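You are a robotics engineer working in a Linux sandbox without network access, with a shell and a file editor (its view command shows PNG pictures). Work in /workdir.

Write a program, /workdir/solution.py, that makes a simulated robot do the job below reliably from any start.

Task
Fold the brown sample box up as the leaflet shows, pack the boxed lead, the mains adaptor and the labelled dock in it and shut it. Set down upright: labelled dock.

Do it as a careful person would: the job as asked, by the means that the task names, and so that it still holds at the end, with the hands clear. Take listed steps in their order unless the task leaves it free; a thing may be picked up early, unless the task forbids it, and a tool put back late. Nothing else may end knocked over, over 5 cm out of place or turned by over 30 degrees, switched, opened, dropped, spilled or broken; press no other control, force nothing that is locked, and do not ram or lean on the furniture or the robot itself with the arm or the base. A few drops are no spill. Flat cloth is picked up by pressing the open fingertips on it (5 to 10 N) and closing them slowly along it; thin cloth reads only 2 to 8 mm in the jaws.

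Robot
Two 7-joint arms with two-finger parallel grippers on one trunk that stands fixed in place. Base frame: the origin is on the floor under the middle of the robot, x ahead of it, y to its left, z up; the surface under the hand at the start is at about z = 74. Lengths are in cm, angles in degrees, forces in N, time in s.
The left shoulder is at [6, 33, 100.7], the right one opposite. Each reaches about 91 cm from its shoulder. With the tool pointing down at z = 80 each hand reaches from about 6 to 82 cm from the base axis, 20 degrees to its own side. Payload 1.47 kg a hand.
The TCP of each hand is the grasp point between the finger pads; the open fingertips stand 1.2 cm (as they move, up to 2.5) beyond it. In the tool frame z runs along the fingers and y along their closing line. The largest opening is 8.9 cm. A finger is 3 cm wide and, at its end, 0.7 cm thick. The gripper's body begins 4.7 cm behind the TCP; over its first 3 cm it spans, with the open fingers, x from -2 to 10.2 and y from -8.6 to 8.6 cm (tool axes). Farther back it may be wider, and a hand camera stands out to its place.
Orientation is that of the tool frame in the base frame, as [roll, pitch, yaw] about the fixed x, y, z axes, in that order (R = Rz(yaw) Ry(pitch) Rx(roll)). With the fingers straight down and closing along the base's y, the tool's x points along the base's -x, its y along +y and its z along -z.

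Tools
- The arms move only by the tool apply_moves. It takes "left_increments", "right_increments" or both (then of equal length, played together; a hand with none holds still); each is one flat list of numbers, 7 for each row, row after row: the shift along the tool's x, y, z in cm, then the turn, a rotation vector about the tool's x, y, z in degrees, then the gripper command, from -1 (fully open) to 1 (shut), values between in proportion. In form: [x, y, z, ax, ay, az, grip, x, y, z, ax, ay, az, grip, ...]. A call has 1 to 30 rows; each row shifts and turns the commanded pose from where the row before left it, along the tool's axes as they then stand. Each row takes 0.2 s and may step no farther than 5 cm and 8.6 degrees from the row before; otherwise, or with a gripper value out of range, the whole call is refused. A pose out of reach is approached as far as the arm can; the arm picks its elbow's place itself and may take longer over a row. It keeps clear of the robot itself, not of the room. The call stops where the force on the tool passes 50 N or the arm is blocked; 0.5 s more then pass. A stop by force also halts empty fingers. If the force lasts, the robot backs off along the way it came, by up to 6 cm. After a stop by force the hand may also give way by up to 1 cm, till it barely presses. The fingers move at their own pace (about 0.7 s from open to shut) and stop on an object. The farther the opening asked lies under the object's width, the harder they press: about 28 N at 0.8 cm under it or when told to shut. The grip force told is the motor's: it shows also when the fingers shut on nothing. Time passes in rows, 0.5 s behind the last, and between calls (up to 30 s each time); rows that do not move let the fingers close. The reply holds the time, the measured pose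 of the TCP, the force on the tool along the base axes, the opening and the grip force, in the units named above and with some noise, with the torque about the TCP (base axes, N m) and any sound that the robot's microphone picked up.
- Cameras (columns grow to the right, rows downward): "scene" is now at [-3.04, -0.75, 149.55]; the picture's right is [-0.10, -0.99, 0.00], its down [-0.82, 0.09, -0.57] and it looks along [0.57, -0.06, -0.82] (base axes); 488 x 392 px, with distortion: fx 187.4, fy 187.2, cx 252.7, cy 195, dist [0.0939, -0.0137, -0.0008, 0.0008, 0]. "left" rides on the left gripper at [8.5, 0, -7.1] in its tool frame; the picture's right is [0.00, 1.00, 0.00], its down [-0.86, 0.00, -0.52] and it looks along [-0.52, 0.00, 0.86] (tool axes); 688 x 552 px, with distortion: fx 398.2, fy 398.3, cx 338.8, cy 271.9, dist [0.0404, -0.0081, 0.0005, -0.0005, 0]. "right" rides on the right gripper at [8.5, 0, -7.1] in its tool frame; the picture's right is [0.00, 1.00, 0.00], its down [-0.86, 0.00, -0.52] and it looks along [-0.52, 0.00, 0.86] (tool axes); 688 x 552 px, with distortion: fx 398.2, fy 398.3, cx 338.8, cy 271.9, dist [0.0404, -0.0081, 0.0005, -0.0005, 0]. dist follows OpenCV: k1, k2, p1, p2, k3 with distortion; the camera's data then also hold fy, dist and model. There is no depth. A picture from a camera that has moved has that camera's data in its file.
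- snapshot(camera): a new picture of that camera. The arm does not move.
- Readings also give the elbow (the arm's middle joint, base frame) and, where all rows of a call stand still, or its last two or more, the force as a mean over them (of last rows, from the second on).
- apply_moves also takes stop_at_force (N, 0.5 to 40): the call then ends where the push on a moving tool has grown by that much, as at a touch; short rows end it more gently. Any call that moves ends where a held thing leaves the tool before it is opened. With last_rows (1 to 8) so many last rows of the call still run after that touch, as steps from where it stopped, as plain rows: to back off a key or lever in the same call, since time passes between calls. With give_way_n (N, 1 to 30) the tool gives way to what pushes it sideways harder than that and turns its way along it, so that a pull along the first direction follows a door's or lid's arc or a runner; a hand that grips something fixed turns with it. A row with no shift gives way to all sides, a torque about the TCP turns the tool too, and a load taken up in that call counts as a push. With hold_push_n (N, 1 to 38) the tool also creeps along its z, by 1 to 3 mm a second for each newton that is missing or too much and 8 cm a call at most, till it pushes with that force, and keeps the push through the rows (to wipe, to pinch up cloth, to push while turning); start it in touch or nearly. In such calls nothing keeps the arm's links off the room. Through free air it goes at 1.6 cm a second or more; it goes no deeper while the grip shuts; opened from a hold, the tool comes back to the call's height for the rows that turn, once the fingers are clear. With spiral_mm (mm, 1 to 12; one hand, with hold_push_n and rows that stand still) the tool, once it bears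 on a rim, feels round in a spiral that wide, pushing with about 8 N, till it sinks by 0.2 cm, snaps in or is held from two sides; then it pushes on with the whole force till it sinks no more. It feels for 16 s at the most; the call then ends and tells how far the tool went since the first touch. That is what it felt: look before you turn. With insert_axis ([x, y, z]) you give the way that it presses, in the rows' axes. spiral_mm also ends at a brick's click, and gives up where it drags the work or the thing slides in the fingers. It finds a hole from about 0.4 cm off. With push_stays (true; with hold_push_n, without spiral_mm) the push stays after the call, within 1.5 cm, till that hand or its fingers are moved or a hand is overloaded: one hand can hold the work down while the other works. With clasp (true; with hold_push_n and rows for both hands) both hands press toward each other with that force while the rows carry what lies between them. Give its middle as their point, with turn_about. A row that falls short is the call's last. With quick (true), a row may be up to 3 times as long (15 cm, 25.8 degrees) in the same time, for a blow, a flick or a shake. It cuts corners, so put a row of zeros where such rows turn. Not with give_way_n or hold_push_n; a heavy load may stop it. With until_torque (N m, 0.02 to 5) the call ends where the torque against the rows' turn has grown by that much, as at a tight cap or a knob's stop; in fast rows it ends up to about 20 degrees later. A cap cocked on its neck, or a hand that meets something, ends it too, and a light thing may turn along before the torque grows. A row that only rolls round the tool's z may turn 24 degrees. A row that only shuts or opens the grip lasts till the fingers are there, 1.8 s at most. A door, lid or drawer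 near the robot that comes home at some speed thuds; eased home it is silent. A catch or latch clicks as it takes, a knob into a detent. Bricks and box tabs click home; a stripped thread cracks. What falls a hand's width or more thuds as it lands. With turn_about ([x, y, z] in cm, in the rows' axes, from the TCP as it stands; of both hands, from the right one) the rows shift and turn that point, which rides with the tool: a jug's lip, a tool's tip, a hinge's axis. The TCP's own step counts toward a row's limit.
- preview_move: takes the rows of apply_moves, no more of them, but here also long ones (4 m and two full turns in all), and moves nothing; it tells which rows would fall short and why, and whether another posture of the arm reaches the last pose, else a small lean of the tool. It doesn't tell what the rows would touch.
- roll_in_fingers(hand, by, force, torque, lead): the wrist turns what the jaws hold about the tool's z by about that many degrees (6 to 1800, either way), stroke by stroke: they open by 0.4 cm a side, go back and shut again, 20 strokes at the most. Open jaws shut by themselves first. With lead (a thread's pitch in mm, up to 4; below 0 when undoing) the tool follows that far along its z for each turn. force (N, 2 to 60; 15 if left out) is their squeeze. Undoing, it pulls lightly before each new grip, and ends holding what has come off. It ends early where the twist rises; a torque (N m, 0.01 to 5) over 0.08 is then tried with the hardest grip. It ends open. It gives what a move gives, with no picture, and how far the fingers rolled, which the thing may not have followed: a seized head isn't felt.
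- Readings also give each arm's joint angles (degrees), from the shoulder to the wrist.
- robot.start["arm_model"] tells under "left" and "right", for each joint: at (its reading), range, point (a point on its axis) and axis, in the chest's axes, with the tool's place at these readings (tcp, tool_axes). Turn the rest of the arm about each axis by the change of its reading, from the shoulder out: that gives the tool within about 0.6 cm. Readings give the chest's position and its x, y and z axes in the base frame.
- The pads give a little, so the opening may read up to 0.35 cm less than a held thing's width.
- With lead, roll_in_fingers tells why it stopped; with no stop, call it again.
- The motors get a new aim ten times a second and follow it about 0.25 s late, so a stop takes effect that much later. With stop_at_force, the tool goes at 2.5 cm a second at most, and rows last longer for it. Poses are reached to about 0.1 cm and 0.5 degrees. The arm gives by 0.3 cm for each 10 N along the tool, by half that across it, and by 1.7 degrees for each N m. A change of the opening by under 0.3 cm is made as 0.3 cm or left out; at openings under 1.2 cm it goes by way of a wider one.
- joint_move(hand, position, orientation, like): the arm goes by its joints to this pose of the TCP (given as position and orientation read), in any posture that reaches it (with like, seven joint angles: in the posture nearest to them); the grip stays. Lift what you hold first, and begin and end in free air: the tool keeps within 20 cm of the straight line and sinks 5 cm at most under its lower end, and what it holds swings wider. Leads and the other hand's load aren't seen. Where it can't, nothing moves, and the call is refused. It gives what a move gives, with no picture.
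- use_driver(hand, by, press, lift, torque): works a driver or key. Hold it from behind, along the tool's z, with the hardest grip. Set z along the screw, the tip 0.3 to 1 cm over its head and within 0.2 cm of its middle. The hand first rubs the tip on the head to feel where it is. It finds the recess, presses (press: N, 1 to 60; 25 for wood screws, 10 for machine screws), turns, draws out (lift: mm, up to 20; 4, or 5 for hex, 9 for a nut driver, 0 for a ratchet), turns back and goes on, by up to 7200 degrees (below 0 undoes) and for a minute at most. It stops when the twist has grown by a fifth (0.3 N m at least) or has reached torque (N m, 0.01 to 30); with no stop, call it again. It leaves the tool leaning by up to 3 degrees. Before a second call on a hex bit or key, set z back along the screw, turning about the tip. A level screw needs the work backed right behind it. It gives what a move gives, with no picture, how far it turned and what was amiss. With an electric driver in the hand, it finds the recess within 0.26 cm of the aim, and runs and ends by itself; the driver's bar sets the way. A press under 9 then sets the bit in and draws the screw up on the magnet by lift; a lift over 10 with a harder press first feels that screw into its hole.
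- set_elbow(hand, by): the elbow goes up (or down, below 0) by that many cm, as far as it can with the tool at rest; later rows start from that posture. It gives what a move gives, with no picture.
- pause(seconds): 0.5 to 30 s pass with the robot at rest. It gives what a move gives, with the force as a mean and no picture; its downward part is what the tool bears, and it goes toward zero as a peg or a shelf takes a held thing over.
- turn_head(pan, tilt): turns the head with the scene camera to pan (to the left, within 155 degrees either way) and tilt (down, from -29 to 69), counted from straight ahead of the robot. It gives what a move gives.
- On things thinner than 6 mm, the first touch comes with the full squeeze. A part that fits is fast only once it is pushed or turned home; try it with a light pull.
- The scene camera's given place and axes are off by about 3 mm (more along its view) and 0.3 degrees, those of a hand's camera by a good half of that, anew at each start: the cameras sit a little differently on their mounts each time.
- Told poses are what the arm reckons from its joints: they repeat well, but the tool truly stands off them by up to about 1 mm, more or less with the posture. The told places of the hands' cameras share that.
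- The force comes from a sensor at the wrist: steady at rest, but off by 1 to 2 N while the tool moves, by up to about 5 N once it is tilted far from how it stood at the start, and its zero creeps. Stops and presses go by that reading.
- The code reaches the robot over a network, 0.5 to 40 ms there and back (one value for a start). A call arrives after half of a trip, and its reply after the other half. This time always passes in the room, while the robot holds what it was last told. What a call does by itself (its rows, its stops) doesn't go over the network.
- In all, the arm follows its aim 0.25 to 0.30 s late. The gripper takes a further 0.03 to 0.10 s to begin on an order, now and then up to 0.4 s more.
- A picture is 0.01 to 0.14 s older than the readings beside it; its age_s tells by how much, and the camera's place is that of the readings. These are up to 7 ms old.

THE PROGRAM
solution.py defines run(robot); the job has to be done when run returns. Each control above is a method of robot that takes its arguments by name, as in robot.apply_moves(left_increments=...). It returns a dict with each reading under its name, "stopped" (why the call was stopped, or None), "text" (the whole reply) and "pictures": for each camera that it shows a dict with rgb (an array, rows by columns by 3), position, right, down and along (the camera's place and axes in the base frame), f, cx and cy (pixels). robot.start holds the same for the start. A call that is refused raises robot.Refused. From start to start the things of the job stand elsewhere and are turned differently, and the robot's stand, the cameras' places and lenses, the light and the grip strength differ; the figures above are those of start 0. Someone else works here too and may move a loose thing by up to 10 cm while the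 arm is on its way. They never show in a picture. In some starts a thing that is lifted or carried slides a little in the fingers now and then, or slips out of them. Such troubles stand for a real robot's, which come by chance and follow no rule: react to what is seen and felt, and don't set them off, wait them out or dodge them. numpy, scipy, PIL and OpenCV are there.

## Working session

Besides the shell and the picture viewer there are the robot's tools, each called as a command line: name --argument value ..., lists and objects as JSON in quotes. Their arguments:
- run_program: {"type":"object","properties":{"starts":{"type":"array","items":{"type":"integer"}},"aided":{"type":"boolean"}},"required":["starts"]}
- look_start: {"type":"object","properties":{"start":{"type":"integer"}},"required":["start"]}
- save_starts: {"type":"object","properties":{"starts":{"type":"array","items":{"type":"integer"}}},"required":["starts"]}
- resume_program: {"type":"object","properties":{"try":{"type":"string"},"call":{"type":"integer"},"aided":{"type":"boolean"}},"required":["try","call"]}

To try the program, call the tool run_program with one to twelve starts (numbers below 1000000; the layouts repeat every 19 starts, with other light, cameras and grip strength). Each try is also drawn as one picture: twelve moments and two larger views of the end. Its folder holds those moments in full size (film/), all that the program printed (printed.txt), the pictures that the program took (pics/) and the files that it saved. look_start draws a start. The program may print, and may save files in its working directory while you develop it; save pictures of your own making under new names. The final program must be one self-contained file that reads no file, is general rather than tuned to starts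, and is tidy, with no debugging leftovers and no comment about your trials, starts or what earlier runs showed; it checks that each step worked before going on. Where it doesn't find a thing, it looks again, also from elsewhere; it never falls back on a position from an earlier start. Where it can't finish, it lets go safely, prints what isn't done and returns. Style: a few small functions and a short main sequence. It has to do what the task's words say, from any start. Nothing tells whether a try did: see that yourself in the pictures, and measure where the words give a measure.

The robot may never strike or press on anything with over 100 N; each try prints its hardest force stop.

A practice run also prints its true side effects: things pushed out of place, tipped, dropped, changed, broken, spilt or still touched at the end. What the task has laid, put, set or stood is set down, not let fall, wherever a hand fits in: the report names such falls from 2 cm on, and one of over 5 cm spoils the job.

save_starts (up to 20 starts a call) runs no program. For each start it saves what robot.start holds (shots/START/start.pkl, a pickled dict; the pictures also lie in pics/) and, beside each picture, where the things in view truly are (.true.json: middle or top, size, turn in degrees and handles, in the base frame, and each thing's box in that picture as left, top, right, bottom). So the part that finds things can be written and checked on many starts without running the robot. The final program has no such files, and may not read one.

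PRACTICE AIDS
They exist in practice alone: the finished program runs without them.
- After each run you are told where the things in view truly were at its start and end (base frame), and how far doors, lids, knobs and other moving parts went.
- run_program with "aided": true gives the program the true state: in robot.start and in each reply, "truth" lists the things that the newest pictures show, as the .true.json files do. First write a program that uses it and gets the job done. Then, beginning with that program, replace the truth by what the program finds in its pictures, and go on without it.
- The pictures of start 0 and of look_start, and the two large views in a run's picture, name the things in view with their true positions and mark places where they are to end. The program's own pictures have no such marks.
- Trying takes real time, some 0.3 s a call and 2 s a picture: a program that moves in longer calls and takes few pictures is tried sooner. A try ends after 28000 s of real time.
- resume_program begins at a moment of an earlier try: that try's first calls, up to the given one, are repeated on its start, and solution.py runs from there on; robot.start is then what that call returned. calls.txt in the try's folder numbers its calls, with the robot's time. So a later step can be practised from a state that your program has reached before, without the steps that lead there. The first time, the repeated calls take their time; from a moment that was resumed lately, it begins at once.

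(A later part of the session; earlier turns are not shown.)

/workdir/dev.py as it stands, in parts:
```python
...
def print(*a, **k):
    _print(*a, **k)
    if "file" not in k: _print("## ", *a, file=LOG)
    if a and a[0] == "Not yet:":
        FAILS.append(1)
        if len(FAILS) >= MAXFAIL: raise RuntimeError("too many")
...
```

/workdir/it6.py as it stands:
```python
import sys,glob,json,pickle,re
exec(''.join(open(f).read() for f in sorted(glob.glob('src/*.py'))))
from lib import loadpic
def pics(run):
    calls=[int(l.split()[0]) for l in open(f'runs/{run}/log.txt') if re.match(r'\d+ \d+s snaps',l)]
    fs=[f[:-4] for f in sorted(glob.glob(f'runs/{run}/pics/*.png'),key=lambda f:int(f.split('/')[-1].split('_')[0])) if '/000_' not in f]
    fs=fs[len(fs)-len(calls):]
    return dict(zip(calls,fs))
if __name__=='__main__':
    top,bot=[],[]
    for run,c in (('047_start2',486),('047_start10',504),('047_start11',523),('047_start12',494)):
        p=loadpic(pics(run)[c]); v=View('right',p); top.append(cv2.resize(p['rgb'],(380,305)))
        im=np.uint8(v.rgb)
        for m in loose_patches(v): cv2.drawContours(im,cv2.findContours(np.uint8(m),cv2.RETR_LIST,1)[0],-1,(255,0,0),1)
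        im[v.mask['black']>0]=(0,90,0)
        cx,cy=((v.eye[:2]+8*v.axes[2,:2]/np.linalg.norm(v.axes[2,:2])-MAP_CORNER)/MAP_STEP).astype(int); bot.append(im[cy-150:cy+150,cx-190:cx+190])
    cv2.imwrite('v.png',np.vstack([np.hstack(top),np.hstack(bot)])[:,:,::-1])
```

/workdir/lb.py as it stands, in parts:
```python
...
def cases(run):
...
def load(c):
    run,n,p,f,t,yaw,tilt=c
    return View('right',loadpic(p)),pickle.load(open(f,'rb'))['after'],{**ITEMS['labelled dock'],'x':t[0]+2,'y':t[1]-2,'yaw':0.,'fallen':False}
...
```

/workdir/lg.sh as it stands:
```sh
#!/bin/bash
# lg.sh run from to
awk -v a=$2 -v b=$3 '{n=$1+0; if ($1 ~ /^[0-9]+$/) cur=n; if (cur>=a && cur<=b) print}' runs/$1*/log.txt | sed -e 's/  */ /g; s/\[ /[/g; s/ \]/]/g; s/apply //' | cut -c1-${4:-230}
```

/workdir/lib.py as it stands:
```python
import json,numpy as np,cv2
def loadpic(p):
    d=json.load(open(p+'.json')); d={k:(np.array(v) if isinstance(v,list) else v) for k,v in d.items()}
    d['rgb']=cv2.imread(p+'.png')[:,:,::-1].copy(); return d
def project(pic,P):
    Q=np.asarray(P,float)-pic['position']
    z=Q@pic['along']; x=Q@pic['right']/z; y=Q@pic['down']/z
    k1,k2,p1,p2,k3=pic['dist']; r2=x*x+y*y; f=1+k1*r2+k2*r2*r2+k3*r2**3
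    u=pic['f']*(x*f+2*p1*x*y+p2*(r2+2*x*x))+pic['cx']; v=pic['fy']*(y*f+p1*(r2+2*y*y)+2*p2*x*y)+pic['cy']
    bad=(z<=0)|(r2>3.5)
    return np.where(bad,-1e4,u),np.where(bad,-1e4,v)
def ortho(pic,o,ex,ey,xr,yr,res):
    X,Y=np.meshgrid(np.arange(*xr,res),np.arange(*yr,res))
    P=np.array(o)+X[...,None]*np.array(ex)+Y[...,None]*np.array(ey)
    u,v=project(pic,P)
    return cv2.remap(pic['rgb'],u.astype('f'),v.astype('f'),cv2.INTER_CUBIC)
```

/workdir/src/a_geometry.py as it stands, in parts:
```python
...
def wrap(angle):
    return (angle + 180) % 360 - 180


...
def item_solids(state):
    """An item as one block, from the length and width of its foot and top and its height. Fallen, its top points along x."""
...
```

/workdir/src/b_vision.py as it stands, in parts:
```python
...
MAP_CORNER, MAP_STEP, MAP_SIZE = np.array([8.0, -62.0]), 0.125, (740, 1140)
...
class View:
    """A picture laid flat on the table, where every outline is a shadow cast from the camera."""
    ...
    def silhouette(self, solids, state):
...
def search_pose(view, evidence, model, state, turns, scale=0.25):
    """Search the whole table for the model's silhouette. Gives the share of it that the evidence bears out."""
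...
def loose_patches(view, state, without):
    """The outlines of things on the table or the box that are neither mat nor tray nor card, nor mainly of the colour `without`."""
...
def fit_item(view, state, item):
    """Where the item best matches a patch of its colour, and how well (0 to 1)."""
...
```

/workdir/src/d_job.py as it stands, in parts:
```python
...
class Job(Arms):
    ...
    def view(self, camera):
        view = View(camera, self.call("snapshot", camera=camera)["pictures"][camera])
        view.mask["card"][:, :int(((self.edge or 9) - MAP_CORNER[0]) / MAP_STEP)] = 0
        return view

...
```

```bash
cd /workdir && for d in runs/064* runs/059* runs/072* runs/073*; do echo $d; grep -h "set_down\|pick<" $d/log.txt | sed -e 's/  */ /g; s/\[ /[/g; s/ \]/]/g; s/apply //' | cut -c1-150 | grep -v "^$" | awk '{print}' | grep "grip<" ; done
```

```text
runs/064_start105
479 1049s grip<pick<pack_item r[57.5 -38.6 77.] F[0.2 -1.1 -0.1] w4.6/11 
484 1063s grip<set_down<carry r[51. 2.1 76.9] F[0.1 -0.8 -0.1] w6.0/0 
496 1082s grip<pick<pack_item r[56.6 -30.4 77.1] F[0. -1. 0.3] w3.8/28 
501 1095s grip<set_down<carry r[43.4 -1.7 77.] F[0. -1. -0.3] w5.2/0 
513 1114s grip<pick<pack_item r[55.3 -22. 77.] F[-0.1 -0.7 -0.1] w4.4/28 
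528 1138s grip<pick<pack_item r[56. -22.8 77.] F[0.1 -0.9 0.2] w4.4/28 
547 1167s grip<pick<pack_item r[49.5 -13.8 77.] F[-0.5 -1. 0.] w4.4/28 
552 1178s grip<set_down<carry r[43.3 5.4 77.3] F[-0.2 -0.9 -0.2] w5.8/0 
runs/064_start106
469 1027s grip<pick<pack_item r[65.5 -38.5 76.9] F[-0.6 0. -0.] w4.6/11 {lead[65.6 -38.5 75.4 -180. 0.]} 
476 1049s grip<set_down<carry r[51. 17.3 76.8] F[-0.7 0.1 0.] w6.0/0 
488 1066s grip<pick<pack_item r[65.2 -30.1 77.] F[-0.6 0.1 0.1] w3.8/28 
495 1087s grip<set_down<carry r[43. 21. 77.] F[-0.6 0.1 -0.] w5.2/0 
507 1106s grip<pick<pack_item r[64.9 -21.7 77.] F[-0.3 0.2 0.3] w4.4/28 
514 1125s grip<set_down<carry r[43.2 14.3 76.9] F[-0.5 0.1 -0.2] w5.8/0 
runs/064_start107
403 908s grip<pick<pack_item r[39.4 -37.9 77.] F[-0.2 -0.8 -0.5] w4.5/11 
410 929s grip<set_down<carry r[47. 21.1 76.9] F[-0.3 -0.8 -0.4] w6.0/0 
422 947s grip<pick<pack_item r[42.6 -30.1 77.1] F[-0.5 -0.8 -0.5] w3.8/28 
429 969s grip<set_down<carry r[39.3 24.8 77.] F[-0.3 -0.8 -0.5] w5.2/0 
441 987s grip<pick<pack_item r[46. -22.4 77.] F[-0.4 -0.9 -0.3] w4.4/27 
448 1006s grip<set_down<carry r[39.5 17.8 76.9] F[-0.6 -0.9 -0.7] w5.8/0 
runs/064_start108
445 988s grip<pick<pack_item r[54. -22.6 77.] F[0.2 0.2 0.5] w4.6/13 
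452 1009s grip<set_down<carry r[46.7 21.1 76.8] F[0.3 0.2 0.2] w6.0/0 
464 1028s grip<pick<pack_item r[47.4 -27.4 77.1] F[0.2 0.1 0.4] w3.8/27 
471 1050s grip<set_down<carry r[39.1 24.7 76.9] F[0.3 0.2 0.3] w5.2/0 
483 1067s grip<pick<pack_item r[39.9 -31.9 77.] F[0.2 0.4 0.4] w4.4/26 {dock[40.2 -31.8 76.8 -59. 0.]} 
490 1088s grip<set_down<carry r[39.1 17.9 76.8] F[0.3 0.3 0.5] w5.8/0 
runs/064_start109
398 895s grip<pick<pack_item r[56. -33. 77.] F[-0.9 -0.3 0.5] w4.5/16 
405 917s grip<set_down<carry r[46.5 22.3 76.9] F[-1. -0.2 0.3] w5.9/0 
417 936s grip<pick<pack_item r[53.1 -25. 77.2] F[-1.1 -0.3 0.3] w3.8/28 
424 957s grip<set_down<carry r[38.7 26. 77.1] F[-1.2 -0.4 0.3] w5.2/0 
436 975s grip<pick<pack_item r[50. -17. 77.1] F[-1.3 -0.1 0.3] w4.4/28 
443 996s grip<set_down<carry r[38.7 19.1 77.] F[-1. -0.3 0.4] w5.8/0 
runs/064_start98
399 902s grip<pick<pack_item r[41.5 -42. 77.] F[-0. -0.3 0.3] w4.5/13 
406 924s grip<set_down<carry r[47. 20.9 76.9] F[-0.1 -0.4 0.3] w6.0/0 
418 943s grip<pick<pack_item r[48.7 -38.4 77.] F[-0.2 -0.3 0.2] w3.8/27 
425 964s grip<set_down<carry r[39.1 24.6 77.5] F[-0.1 -0.4 0.3] w5.2/0 
437 985s grip<pick<pack_item r[56.4 -34.1 77.] F[-0.2 -0.4 0.4] w4.4/26 
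444 1007s grip<set_down<carry r[39.4 17.8 76.9] F[-0.1 -0.5 0.3] w5.8/0 
runs/059_start22
400 904s grip<pick<pack_item r[41.4 -41.8 77.] F[0.2 -0.6 0.6] w4.5/13 
407 926s grip<set_down<carry r[47. 20.9 77.] F[0.2 -0.5 0.5] w6.0/0 
419 949s grip<pick<pack_item r[48.8 -38.2 77.] F[0.2 -0.4 0.5] w3.8/28 
426 971s grip<set_down<carry r[39.3 24.6 76.9] F[0.4 -0.5 0.5] w5.2/0 
438 992s grip<pick<pack_item r[56.3 -34.3 77.1] F[0.2 -0.4 0.8] w4.4/28 
445 1013s grip<set_down<carry r[39.3 17.6 77.] F[0.3 -0.6 0.7] w5.8/0 
runs/059_start25
runs/059_start26
380 857s grip<pick<pack_item r[59.6 -33.3 77.] F[-0.3 0.7 -0.4] w4.5/10 
387 878s grip<set_down<carry r[46.7 20.9 77.4] F[-0.6 0.6 -0.1] w6.0/0 
399 896s grip<pick<pack_item r[54.7 -26.6 77.1] F[-0.6 0.9 0.1] w3.8/28 
406 917s grip<set_down<carry r[39.1 24.6 77.6] F[-0.8 0.5 -0.2] w5.2/0 
418 936s grip<pick<pack_item r[49.7 -19.6 77.1] F[-0.6 0.8 0.3] w4.4/28 
425 956s grip<set_down<carry r[38.8 17.5 77.] F[-0.5 0.5 -0.3] w5.8/0 
runs/059_start28
runs/059_start30
462 1033s grip<pick<pack_item r[65.5 -38.4 77.] F[0.4 -0.2 1.3] w4.5/16 
469 1055s grip<set_down<carry r[51.6 17.6 76.9] F[0.5 -0.2 1.3] w5.9/0 
481 1072s grip<pick<pack_item r[65.2 -30.1 77.1] F[0.6 -0.2 1.3] w3.8/27 
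488 1094s grip<set_down<carry r[44. 21.3 77.] F[0.5 -0.2 1.2] w5.2/0 
500 1112s grip<pick<pack_item r[65.1 -21.7 77.1] F[0.6 -0.1 1.4] w4.4/28 
507 1132s grip<set_down<carry r[43.7 14.3 77.] F[0.7 -0.4 1.3] w5.8/0 
runs/059_start33
398 888s grip<pick<pack_item r[56. -33. 77.] F[-0.3 0.3 0.9] w4.5/10 
405 909s grip<set_down<carry r[47.1 22.1 76.9] F[-0.1 0.1 0.5] w5.9/0 
417 926s grip<pick<pack_item r[53.2 -25.1 77.1] F[-0.4 -0.1 0.3] w3.8/28 
424 947s grip<set_down<carry r[39.4 25.7 77.] F[-0.4 0.1 0.2] w5.2/0 
436 967s grip<pick<pack_item r[49.9 -17.2 77.] F[-0.3 0.1 1.] w4.4/28 
443 988s grip<set_down<carry r[39.2 19. 76.9] F[-0. -0.1 0.3] w5.8/0 
runs/059_start6
runs/059_start9
runs/072_start98
441 989s grip<pick<pack_item r[39. 24.3 77.1] F[-0. -0.7 0.6] w3.8/27 
488 1075s grip<pick<pack_item r[43.3 -0.5 77.] F[-0.4 -0.5 0.5] w3.8/27 
493 1089s grip<set_down<carry r[38.8 25. 77.] F[-0.2 -0.5 0.4] w5.2/0 
509 1116s grip<pick<pack_item r[46.9 21.4 77.] F[-0.2 -0.6 0.4] w4.5/12 
528 1146s grip<pick<pack_item r[46. 17.4 77.] F[-0.1 -0.6 0.6] w4.5/13 
533 1157s grip<set_down<carry r[46.3 21.2 77.] F[-0.2 -0.5 0.5] w6.0/0 
545 1177s grip<pick<pack_item r[56.1 -34.4 77.1] F[-0.2 -0.5 0.3] w4.4/27 
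567 1215s grip<pick<pack_item r[42.2 3.3 77.] F[-0.4 -0.7 0.7] w4.4/27 
572 1227s grip<set_down<carry r[38.5 18.1 76.8] F[-0.3 -0.5 0.2] w5.8/0 
runs/073_start98
437 983s grip<pick<pack_item r[56.3 -34.5 77.] F[-0.3 -0.7 0.4] w4.4/26 
471 1047s grip<pick<pack_item r[42.5 0.9 77.] F[-0.5 -0.5 0.5] w4.4/27 
475 1056s grip<set_down<carry r[38.7 17.8 79.4] F[-0.2 -0.5 0.1] w5.8/0 {dock[38.8 18.4 77.7 179. 24.]} 
```

```bash
cd /workdir && ./lg.sh 073 427 484 200
```

```text
428 968s rise<park<locate r[39.1 24.5 97.9] F[-0.1 -0.6 0.1] w5.2/0 {fr=90 to=90 in=90 ba=27 li=-1 s+=90 w+=90 e++=90 e-+=84 s-=90 w-=92 e--=84} 
429 970s joint swing<park<locate r[54. -31.2 102.] F[-0.3 -1. 0.2] w5.2/0 q[4 0 -1 108 0 72 2] e[11.5 -32.8 130.] {fl=56} 
430 971s grip<locate<pack_item r[54. -31. 102.] F[-0. -0.4 0.2] w8.9/0 
431 973s joint swing<hover<locate r[48.6 -39.6 102.] F[-0.3 0.3 0.7] w8.9/0 q[-11 -23 0 137 5 46 -13] e[-0.6 -31.7 129.7] 
432 973s snaps right view<dev_view<sight 
 ITEM labelled dock score 0.87 (56.4,-33.9,32) ([56.3, -34.3, 76.8], 123.0, 0)
433 975s joint swing<hover<locate r[56.2 -33.9 93.3] F[-0.3 -0.5 0.2] w8.9/0 q[4 8 -6 113 1 59 -34] e[15.3 -32.8 129.] 
434 975s snaps right view<dev_view<sight 
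 ITEM labelled dock score 0.95 (56.1,-34.4,32) ([56.3, -34.3, 76.8], 123.0, 0)
435 978s pick<pack_item<step r[56.3 -34.5 84.5] F[-0.2 -0.5 0.2] w6.4/0 
436 981s pick<pack_item<step r[56.3 -34.4 77.] F[-0.4 -0.7 0.2] w6.4/0 
437 983s grip<pick<pack_item r[56.3 -34.5 77.] F[-0.3 -0.7 0.4] w4.4/26 
438 989s carry<pack_item<step r[43.4 1.7 93.8] F[-0.4 -0.6 -0.5] w4.4/27 {dock[43.4 1.8 93.6 159. 1.]} 
439 991s grip<carry<pack_item r[43.4 1.7 93.8] F[-0.3 -0.6 0.1] w7.0/0 {ba=1 dock[43.2 1.8 76.8 157. 0.]} 
440 993s pause carry<pack_item<step 
441 993s snaps scene view<dev_view<carry 
442 994s rise<park<survey r[43.4 1.7 98.] F[-0.2 -0.7 0.2] w7.0/0 
443 996s joint swing<park<survey r[54. -30.9 102.] F[-0.4 -0.5 0.] w7.0/0 q[9 1 -7 107 0 72 2] e[11.6 -32.7 129.9] 
444 998s turn_ survey<pack_item<step 
445 998s snaps scene view<dev_view<survey 
 FIT 101cm 0.1s (42.3,20.9,89.9) err(-0.8,0.0,-0.1) tilt 5/0 fr=88/90 to=90/90 in=90/90 ba=7/1 fl=54/56 s+=90/90 w+=90/90 e++=85/90 e-+=85/84 s-=89/90 w-=91/92 e+-=86 e--=86/84
446 1002s pack_item<step l[40. 58. 102.] F[-0.1 0.5 1.4] w8.9/0 r[54. -31. 102.] F[-0.3 -0.4 0.1] w8.9/0 
## Not yet: TEST DROP 4 -16
447 1005s travel<above<look l[42.1 26. 100.5] F[0. 0.7 1.6] w0.0/22 q[-34 -28 38 131 18 72 85] e[-0.4 24.9 128.6] 
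448 1005s snaps left view<dev_view<above 
449 1005s snaps scene view<dev_view<look 
 FIT 207cm 0.1s (43.0,21.1,89.7) err(-0.1,0.2,-0.3) tilt 1/0 fr=89/90 to=89/90 in=90/90 ba=1/1 fl=52/56 s+=90/90 w+=90/90 e++=86/90 e-+=85/84 s-=90/90 w-=92/92 e+-=86 e--=86/84
450 1009s travel<straddle<take_front_wall l[43. 29.2 85.7] F[-0.1 0.5 1.6] w3.5/0 q[-20 -9 26 146 5 43 2] e[6.7 30.8 130.4] 
451 1012s straddle<take_front_wall<carry_to l[43. 29.3 79.2] F[-0.1 0.8 1.5] w3.5/0 
452 1014s grip<take_front_wall<carry_to l[43. 29.3 79.2] F[-0.1 0.9 1.7] w0.9/19 
453 1016s take_front_wall<carry_to<pack_item l[43.1 29.4 79.2] F[-2.2 -0.8 6.8] w0.9/19 
454 1018s grip<carry_to<pack_item l[43.1 29.4 79.2] F[-0.2 0.7 1.6] w3.0/0 
455 1020s rise<park<survey l[43. 29.4 92.1] F[0.1 0.7 1.3] w3.0/0 
456 1021s rise<park<survey l[43.1 29.4 98.1] F[-0.2 0.8 1.] w3.0/0 
457 1024s joint swing<park<survey l[40. 57.9 102.] F[0.1 0.8 1.6] w3.0/0 q[-32 -11 -4 120 -1 71 -36] e[5.5 33.1 130.5] 
458 1025s turn_ survey<carry_to<pack_item 
459 1025s snaps scene view<dev_view<survey 
 FIT 95cm 0.1s (42.6,21.1,88.6) err(-0.6,0.1,-1.4) tilt 0/0 fr=89/90 to=89/89 in=90/91 ba=4/1 fl=52/56 s+=90/90 w+=90/90 e++=86/90 e-+=85/84 s-=87/90 w-=92/92 e+-=86 e--=86/84
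460 1027s grip<locate<pack_item r[54. -31. 102.] F[-0.1 -0.6 0.1] w8.9/0 
461 1029s joint swing<hover<locate r[49.9 -39.6 102.] F[-0.4 0.1 0.6] w8.9/0 q[-9 -20 0 135 4 46 -12] e[0.7 -32.2 130.] 
462 1029s snaps right view<dev_view<sight 
 ITEM labelled dock score 0.00 (56.1,-34.4,32) ([43.2, 1.8, 76.8], 157.0, 0)
 ITEM labelled dock score 0.00 (56.1,-34.4,32) ([43.2, 1.8, 76.8], 157.0, 0)
463 1032s joint swing<park<locate r[54. -31. 102.] F[-0.4 -0.3 0.] w8.9/0 q[-5 0 8 108 0 72 2] e[11.5 -32.8 130.] 
464 1033s grip<locate<pack_item r[54. -31. 102.] F[-0.3 -0.4 -0.] w8.9/0 
465 1036s joint swing<hover<locate r[42.6 17. 102.] F[-0.3 0.1 0.5] w8.9/0 q[58 20 2 87 -20 64 67] e[13.7 -20.3 126.5] 
466 1036s snaps right view<dev_view<sight {e+-=90} 
 ITEM labelled dock score 0.73 (43.0,0.9,-119) ([43.2, 1.8, 76.8], 157.0, 0)
467 1039s joint swing<hover<locate r[43. 0.8 93.3] F[-0.1 -0.3 0.2] w8.9/0 q[36 8 6 113 -1 59 -18] e[13.1 -27.1 129.] 
468 1039s snaps right view<dev_view<sight 
 ITEM labelled dock score 0.79 (42.5,0.9,-116) ([43.2, 1.8, 76.8], 157.0, 0)
469 1041s pick<pack_item<step r[42.5 0.9 84.3] F[-0.5 -0.6 0.1] w6.4/0 
470 1045s pick<pack_item<step r[42.5 0.9 77.] F[-0.1 -0.4 0.3] w6.4/0 
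471 1047s grip<pick<pack_item r[42.5 0.9 77.] F[-0.5 -0.5 0.5] w4.4/27 
472 1050s carry<carry<pack_item r[38.7 17.9 85.6] F[-0.4 -0.5 -0.3] w4.4/27 {dock[38.8 19.1 85.4 178. 1.]} 
473 1050s snaps scene view<dev_view<confirm 
 FIT 97cm 0.1s (42.3,21.1,88.8) err(-0.9,0.1,-1.2) tilt 0/0 fr=89/90 to=89/89 in=90/91 ba=4/1 fl=52/56 s+=90/90 w+=90/90 e++=86/90 e-+=85/84 s-=86/90 w-=91/92 e+-=86/90 e--=86/84
474 1054s set_down<carry<carry r[38.7 17.8 79.4] F[-0.3 -0.3 -0.5] w4.4/28 {dock[38.8 19. 79.2 179. 1.]} STOP stopped in row 15 (right hand): the force on the tool changed by as much as was asked; the
475 1056s grip<set_down<carry r[38.7 17.8 79.4] F[-0.2 -0.5 0.1] w5.8/0 {dock[38.8 18.4 77.7 179. 24.]} 
476 1058s rise<pack_item<step r[38.8 17.8 94.] F[-0.1 -0.5 0.2] w5.8/0 
477 1058s snaps right view<dev_view<sight 
 ITEM labelled dock score 0.83 (38.7,18.8,87) ([38.8, 18.4, 77.7], 179.0, 24)
 END OF TRIAL labelled dock ((4, -16, -20),) {'name': 'labelled dock', 'centre': [38.8, 18.4, 77.7], 'size': [4.4, 6.6, 4.8], 'yaw': 179.0, 'tilt': 24, 'foot_top_z': [74.2, 81.3]}
== CP 477 STEP shut
== CP 477 shut
478 1064s travel<above<look r[42.1 -1. 100.3] F[-0.4 -0.5 0.2] w0.0/22 q[46 1 -5 110 0 69 133] e[10.3 -29.1 129.9] 
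479 1064s snaps right view<dev_view<above 
480 1064s snaps scene view<dev_view<look 
 FIT 206cm 0.2s (43.1,21.0,89.5) err(-0.1,-0.0,-0.5) tilt 0/0 fr=89/90 to=90/89 in=90/91 ba=1/1 fl=54/56 s+=91/90 w+=91/90 e++=86/90 e-+=85/84 s-=90/90 w-=93/92 e+-=86/90 e--=86/84
481 1069s travel<straddle<raise_lid r[42.7 -17.1 83.8] F[-0.2 0.5 1.6] w3.5/0 q[96 -19 -86 149 33 31 -19] e[12.2 -41.8 128.5] 
482 1072s straddle<raise_lid<shut r[42.8 -13.2 78.5] F[0. 0.7 1.6] w3.5/0 
483 1074s grip<raise_lid<shut r[42.8 -13.3 78.5] F[0.1 0.2 1.5] w0.3/24 {fl=54} 
484 1080s raise_lid<shut r[42.9 6.5 99.3] F[0.4 -2.4 -1.4] w0.3/24 {ba=57 li=7 fl=56 e-+=87 e--=87 box[43.2 22.3 74.4 180. 2.] lead[47. 22.4 75.5 -90. 2.] adaptor[39.1 25.9 75.7 -91. 2.] dock[38.8 19.
```

```bash
cd /workdir && ls runs/073_start98/pics | head -30; cat lb.py | head -40; cat mon.py
```

```text
483_right.json
483_right.png
488_right.json
488_right.png
490_right.json
490_right.png
497_scene.json
497_scene.png
501_scene.json
501_scene.png
504_left.json
504_left.png
505_scene.json
505_scene.png
515_scene.json
515_scene.png
518_right.json
518_right.png
522_right.json
522_right.png
524_right.json
524_right.png
529_scene.json
529_scene.png
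533_right.json
533_right.png
535_right.json
535_right.png
536_scene.json
536_scene.png
# label statistics on past dock sightings
exec(open('it6.py').read().split("if __name__")[0])
from multiprocessing import Pool
def cases(run):
    try: P=pics(run)
    except Exception as e: print(run,e); return []
    out=[]; L=open(f'runs/{run}/log.txt').read().split('\n'); n=0
    fits=sorted(glob.glob(f'runs/{run}/fit_*.pkl'))
    for l in L:
        if re.match(r'\d+ \d+s',l): n=int(l.split()[0])
        m=re.match(r'\s+ITEM labelled dock score \S+ \(.*?\) \((\[.*?\]), (.*?), (.*?)\)',l) or re.match(r"\s+SHOT .*'centre': (\[.*?\]),.*'yaw': (.*?), 'tilt': (.*?),",l)
        fs=[f for f in fits if int(f[-7:-4])<=n]
        if m and fs: out.append((run,n,P[n],fs[-1],eval(m[1]),float(m[2]),float(m[3])))
    return out
def load(c):
    run,n,p,f,t,yaw,tilt=c
    return View('right',loadpic(p)),pickle.load(open(f,'rb'))['after'],{**ITEMS['labelled dock'],'x':t[0]+2,'y':t[1]-2,'yaw':0.,'fallen':False}
def one(c):
    run,n,p,f,t,yaw,tilt=c
    v,st,it=load(c)
    s,sc=fit_item(v,st,it); s2,sc2=fit_item(v,st,{**it,'fallen':True})
    if max(sc,sc2)<0.55: return f"{run} {n} unseen {sc:.2f}"
    if not sc: s=s2
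    r, g, b = np.log(v.rgb[v.silhouette(item_solids(s), s) > 0] + 4).T
    red=(r+b)/2-g; red-=np.median(red); lit=g>np.median(g)+0.35
    return f"{run[:3]}_{run[9:]} {n} tilt {tilt:.0f} up {sc:.2f} fallen {sc2:.2f} yaw {s2['yaw']:.0f} red "+" ".join(f"{np.sum((red>t)&lit)*MAP_STEP**2:.2f}" for t in (0.03,0.04,0.05,0.06))
if __name__=='__main__':
  C=[c for a in sys.argv[1:] for r in sorted(glob.glob(f'runs/{a}*')) for c in cases(r[5:])]
  with Pool(6) as p: print('\n'.join(p.map(one,C)))
import sys
from PIL import Image
out=sys.argv[1]; cols=int(sys.argv[2]); ims=[]
for a in sys.argv[3:]:
    p,*c=a.split('@'); im=Image.open(p).convert('RGB')
    if c:
        l,t,r,b,s=map(float,c[0].split(',')); im=im.crop((l,t,r,b)); im=im.resize((int(im.width*s),int(im.height*s)),Image.LANCZOS)
    ims.append(im)
w=max(i.width for i in ims); h=max(i.height for i in ims)
M=Image.new('RGB',(w*cols,h*((len(ims)+cols-1)//cols)))
for k,i in enumerate(ims): M.paste(i,(w*(k%cols),h*(k//cols)))
M.save(out)
```

```bash
cd /workdir && cat it6.py | head -40; cat > it9.py <<'EOF'
exec(open('it6.py').read().split("if __name__")[0])
import sys
from PIL import Image
out=[]
for run,n in (('073_start98',468),('073_start98',466),('073_start98',477)):
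    P=pics(run); d=pickle.load(open(f'runs/{run}/item_{n:03d}.pkl','rb'))
    v=View('right',loadpic(P[n])); st,it=d['box'],d['item']
    s,sc=fit_item(v,st,it); t=d['truth']['labelled dock']
    tr={**s,'x':t['centre'][0],'y':t['centre'][1],'yaw':t['yaw']-90}
    img=np.uint8(np.clip(v.rgb*1.3,0,255)).copy()
    for m,c in ((v.silhouette(item_solids(s),s),(255,0,0)),(v.silhouette(item_solids(tr),tr),(0,255,0)),*[(np.uint8(p),(255,255,0)) for p in loose_patches(v,st,'white')]):
        cv2.drawContours(img,cv2.findContours(np.uint8(m),cv2.RETR_LIST,cv2.CHAIN_APPROX_NONE)[0],-1,c,1)
    cx,cy=((np.array(t['centre'][:2])-MAP_CORNER)/MAP_STEP).astype(int)
    out.append(cv2.resize(img[cy-80:cy+80,cx-80:cx+80],None,fx=3,fy=3,interpolation=cv2.INTER_NEAREST)); print(n,sc,s['x'],s['y'],s['yaw'],t)
Image.fromarray(np.hstack(out)).save('v.png')
EOF
python3 it9.py
```

```text
import sys,glob,json,pickle,re
exec(''.join(open(f).read() for f in sorted(glob.glob('src/*.py'))))
from lib import loadpic
def pics(run):
    calls=[int(l.split()[0]) for l in open(f'runs/{run}/log.txt') if re.match(r'\d+ \d+s snaps',l)]
    fs=[f[:-4] for f in sorted(glob.glob(f'runs/{run}/pics/*.png'),key=lambda f:int(f.split('/')[-1].split('_')[0])) if '/000_' not in f]
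    fs=fs[len(fs)-len(calls):]
    return dict(zip(calls,fs))
if __name__=='__main__':
    top,bot=[],[]
    for run,c in (('047_start2',486),('047_start10',504),('047_start11',523),('047_start12',494)):
        p=loadpic(pics(run)[c]); v=View('right',p); top.append(cv2.resize(p['rgb'],(380,305)))
        im=np.uint8(v.rgb)
        for m in loose_patches(v): cv2.drawContours(im,cv2.findContours(np.uint8(m),cv2.RETR_LIST,1)[0],-1,(255,0,0),1)
        im[v.mask['black']>0]=(0,90,0)
        cx,cy=((v.eye[:2]+8*v.axes[2,:2]/np.linalg.norm(v.axes[2,:2])-MAP_CORNER)/MAP_STEP).astype(int); bot.append(im[cy-150:cy+150,cx-190:cx+190])
    cv2.imwrite('v.png',np.vstack([np.hstack(top),np.hstack(bot)])[:,:,::-1])
468 0.7949080622347949 42.47908731321418 0.9417521242308808 -116.0 {'name': 'labelled dock', 'centre': [43.2, 1.8, 76.8], 'size': [4.4, 6.6, 4.8], 'yaw': 157.0, 'tilt': 0, 'foot_top_z': [74.4, 79.2]}
466 0.7312556458897922 42.97908731321418 0.9417521242308808 -119.0 {'name': 'labelled dock', 'centre': [43.2, 1.8, 76.8], 'size': [4.4, 6.6, 4.8], 'yaw': 157.0, 'tilt': 0, 'foot_top_z': [74.4, 79.2]}
477 0.8347543645960211 38.72908731321418 18.81675212423088 87.0 {'name': 'labelled dock', 'centre': [38.8, 18.4, 77.7], 'size': [4.4, 6.6, 4.8], 'yaw': 179.0, 'tilt': 24, 'foot_top_z': [74.2, 81.3]}
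```

View /workdir/v.png

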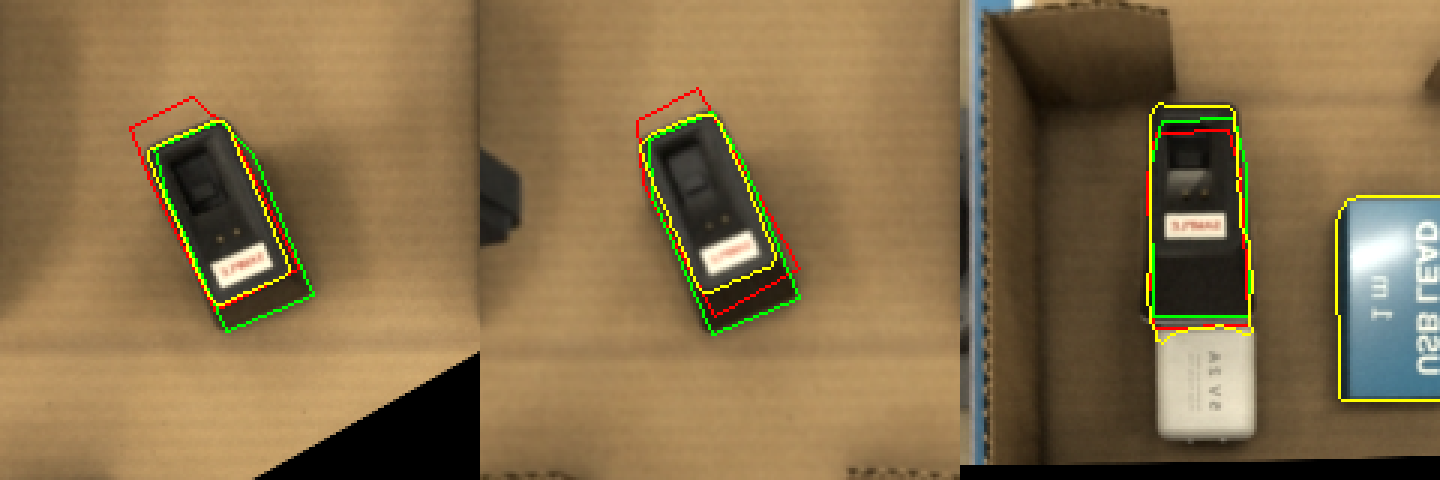

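```bash
cd /workdir && cat > it10.py <<'EOF'
exec(open('lb.py').read().split("def one")[0])
import sys
def grown(view, patch, k):
    level = view.rgb.max(2)
    near = cv2.dilate(np.uint8(patch), np.ones((25, 25))) > 0
    return patch | near & (level < k * np.median(level[patch]))
def fit2(view, state, item, k):
    best = item, 0
    for patch in loose_patches(view, state, "white"):
        if view.mask[item["colour"]][patch].mean() > 0.45:
            if k: patch = grown(view, patch, k)
            found = {**state, **item}
            for turns, scale in ((range(0, 180, 30), 0.25), (range(0, 180, 9), 0.5), (range(-6, 7, 2), 1)):
                search_pose(view, patch.astype(np.float32), item_solids, found, turns, scale)
            shape = view.silhouette(item_solids(found), found) > 0
            best = max(best, (found, (shape & patch).sum() / (shape | patch).sum()), key=lambda result: result[1])
    return best
def one(c):
    run,n,p,f,t,yaw,tilt=c
    if tilt>5: return None
    v,st,it=load(c); o=f"{run[:3]}_{run[9:]} {n} y={t[1]:.0f}"
    any_=False
    for k in (0,1.0,1.2):
        s,sc=fit2(v,st,it,k); any_|=sc>0
        o+=f" | {sc:.2f} e={np.hypot(s['x']-t[0],s['y']-t[1]):.1f} a={abs(wrap(2*(s['yaw']-yaw+90)))/2:.0f}"
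    return o if any_ else None
if __name__=='__main__':
  C=[c for a in sys.argv[1:] for r in sorted(glob.glob(f'runs/{a}*')) for c in cases(r[5:])]
  with Pool(6) as p: print('\n'.join(x for x in p.map(one,C) if x))
EOF
time python3 it10.py 073 072 071 064 059
```

```text
073_98 466 y=2 | 0.73 e=1.5 a=4 | 0.92 e=0.2 a=0 | 0.94 e=0.2 a=0
073_98 468 y=2 | 0.79 e=1.2 a=2 | 0.83 e=0.7 a=2 | 0.90 e=0.4 a=0
072_98 540 y=-34 | 0.88 e=0.3 a=3 | 0.88 e=0.3 a=3 | 0.88 e=0.3 a=3
072_98 542 y=-34 | 0.96 e=0.1 a=1 | 0.96 e=0.1 a=1 | 0.96 e=0.1 a=1
072_98 562 y=4 | 0.74 e=1.5 a=1 | 0.93 e=0.3 a=0 | 0.95 e=0.1 a=0
072_98 564 y=4 | 0.79 e=1.0 a=3 | 0.82 e=0.9 a=0 | 0.86 e=0.6 a=0
072_98 574 y=19 | 0.85 e=0.2 a=4 | 0.87 e=0.2 a=2 | 0.87 e=0.3 a=0
071_98 446 y=-34 | 0.88 e=0.2 a=1 | 0.88 e=0.2 a=1 | 0.88 e=0.2 a=1
071_98 448 y=-34 | 0.96 e=0.1 a=1 | 0.96 e=0.1 a=1 | 0.96 e=0.1 a=1
071_98 461 y=-40 | 0.90 e=0.4 a=2 | 0.90 e=0.4 a=2 | 0.89 e=0.4 a=0
071_98 463 y=-40 | 0.94 e=0.1 a=2 | 0.93 e=0.1 a=2 | 0.92 e=0.1 a=2
071_98 477 y=-36 | 0.92 e=0.2 a=1 | 0.92 e=0.2 a=1 | 0.92 e=0.2 a=1
071_98 479 y=-36 | 0.96 e=0.1 a=3 | 0.96 e=0.1 a=3 | 0.96 e=0.1 a=3
071_98 492 y=-40 | 0.91 e=0.3 a=2 | 0.91 e=0.3 a=2 | 0.90 e=0.3 a=2
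071_98 494 y=-40 | 0.94 e=0.1 a=2 | 0.93 e=0.1 a=2 | 0.92 e=0.1 a=2
071_98 586 y=-40 | 0.86 e=0.3 a=6 | 0.86 e=0.3 a=6 | 0.86 e=0.3 a=6
071_98 588 y=-40 | 0.85 e=0.0 a=6 | 0.83 e=0.0 a=6 | 0.82 e=0.0 a=6
071_98 600 y=17 | 0.68 e=1.4 a=6 | 0.81 e=0.3 a=2 | 0.83 e=0.2 a=2
071_98 609 y=17 | 0.71 e=0.6 a=15 | 0.94 e=0.3 a=0 | 0.92 e=0.1 a=2
071_98 611 y=17 | 0.68 e=1.1 a=2 | 0.80 e=0.2 a=0 | 0.83 e=0.2 a=0
071_98 613 y=17 | 0.73 e=0.8 a=6 | 0.74 e=0.8 a=6 | 0.81 e=0.3 a=2
071_98 658 y=1 | 0.59 e=2.2 a=3 | 0.78 e=0.4 a=1 | 0.81 e=0.3 a=1
071_98 660 y=1 | 0.73 e=1.1 a=1 | 0.74 e=1.0 a=1 | 0.75 e=1.0 a=1
071_98 670 y=19 | 0.90 e=0.2 a=1 | 0.91 e=0.2 a=1 | 0.92 e=0.3 a=1
071_98 679 y=19 | 0.73 e=0.7 a=14 | 0.90 e=0.3 a=1 | 0.91 e=0.2 a=1
071_98 681 y=19 | 0.81 e=0.2 a=1 | 0.86 e=0.1 a=1 | 0.88 e=0.0 a=1
071_98 770 y=-39 | 0.90 e=0.3 a=2 | 0.90 e=0.3 a=2 | 0.89 e=0.3 a=2
071_98 772 y=-39 | 0.92 e=0.2 a=4 | 0.91 e=0.2 a=2 | 0.90 e=0.2 a=2
071_98 783 y=18 | 0.79 e=1.0 a=3 | 0.89 e=0.2 a=1 | 0.86 e=0.1 a=1
064_105 508 y=-22 | 0.82 e=0.2 a=4 | 0.82 e=0.2 a=4 | 0.82 e=0.2 a=4
064_105 510 y=-22 | 0.95 e=0.4 a=1 | 0.95 e=0.4 a=1 | 0.95 e=0.4 a=1
064_105 523 y=-22 | 0.93 e=0.4 a=2 | 0.93 e=0.4 a=2 | 0.93 e=0.4 a=2
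064_105 525 y=-22 | 0.95 e=0.3 a=0 | 0.95 e=0.3 a=0 | 0.95 e=0.3 a=0
064_105 542 y=-13 | 0.81 e=0.9 a=6 | 0.87 e=0.4 a=4 | 0.92 e=0.5 a=6
064_105 544 y=-13 | 0.81 e=0.8 a=2 | 0.89 e=0.3 a=2 | 0.91 e=0.4 a=2
064_105 554 y=6 | 0.90 e=1.4 a=1 | 0.86 e=1.0 a=3 | 0.82 e=0.3 a=1
064_106 502 y=-22 | 0.91 e=0.2 a=0 | 0.91 e=0.2 a=0 | 0.91 e=0.2 a=0
064_106 504 y=-22 | 0.94 e=0.1 a=0 | 0.94 e=0.1 a=0 | 0.94 e=0.1 a=0
064_106 516 y=14 | 0.85 e=0.9 a=1 | 0.88 e=0.2 a=1 | 0.88 e=0.2 a=1
064_107 436 y=-22 | 0.91 e=0.1 a=1 | 0.91 e=0.1 a=1 | 0.91 e=0.1 a=1
064_107 438 y=-22 | 0.96 e=0.2 a=1 | 0.96 e=0.2 a=1 | 0.96 e=0.2 a=1
064_107 450 y=18 | 0.80 e=1.0 a=1 | 0.87 e=0.0 a=1 | 0.88 e=0.0 a=1
064_108 478 y=-32 | 0.85 e=0.4 a=1 | 0.85 e=0.4 a=1 | 0.85 e=0.4 a=1
064_108 480 y=-32 | 0.92 e=0.4 a=1 | 0.92 e=0.4 a=1 | 0.92 e=0.4 a=1
064_108 492 y=18 | 0.87 e=0.5 a=3 | 0.86 e=0.5 a=3 | 0.88 e=0.6 a=3
064_109 431 y=-17 | 0.91 e=0.1 a=0 | 0.91 e=0.1 a=0 | 0.91 e=0.1 a=0
064_109 433 y=-17 | 0.92 e=0.1 a=2 | 0.92 e=0.1 a=2 | 0.92 e=0.1 a=2
064_109 445 y=19 | 0.73 e=0.5 a=4 | 0.72 e=0.9 a=4 | 0.76 e=0.6 a=0
064_98 432 y=-34 | 0.88 e=0.3 a=1 | 0.88 e=0.3 a=1 | 0.88 e=0.3 a=1
064_98 434 y=-34 | 0.96 e=0.1 a=1 | 0.96 e=0.1 a=1 | 0.96 e=0.1 a=1
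064_98 446 y=18 | 0.79 e=0.9 a=4 | 0.85 e=0.2 a=0 | 0.81 e=0.3 a=0
059_22 433 y=-34 | 0.89 e=0.0 a=1 | 0.89 e=0.0 a=1 | 0.89 e=0.0 a=1
059_22 435 y=-34 | 0.96 e=0.2 a=1 | 0.96 e=0.2 a=1 | 0.96 e=0.2 a=1
059_22 447 y=18 | 0.81 e=0.8 a=3 | 0.82 e=0.0 a=1 | 0.85 e=0.1 a=1
059_26 413 y=-20 | 0.87 e=0.3 a=0 | 0.87 e=0.3 a=0 | 0.87 e=0.3 a=0
059_26 415 y=-20 | 0.92 e=0.2 a=0 | 0.92 e=0.2 a=0 | 0.92 e=0.2 a=0
059_26 427 y=18 | 0.71 e=1.0 a=7 | 0.71 e=1.0 a=7 | 0.79 e=0.5 a=1
059_30 495 y=-22 | 0.93 e=0.2 a=2 | 0.93 e=0.2 a=2 | 0.93 e=0.2 a=2
059_30 497 y=-22 | 0.94 e=0.0 a=0 | 0.94 e=0.0 a=0 | 0.94 e=0.0 a=0
059_30 509 y=14 | 0.79 e=0.9 a=0 | 0.86 e=0.1 a=0 | 0.90 e=0.0 a=0
059_33 431 y=-17 | 0.88 e=0.1 a=1 | 0.88 e=0.1 a=1 | 0.88 e=0.1 a=1
059_33 433 y=-17 | 0.90 e=0.1 a=2 | 0.90 e=0.1 a=2 | 0.90 e=0.1 a=2
059_33 445 y=19 | 0.72 e=1.0 a=2 | 0.73 e=1.0 a=2 | 0.89 e=0.4 a=0
real	0m29.982s
user	0m55.201s
sys	0m1.332s
```

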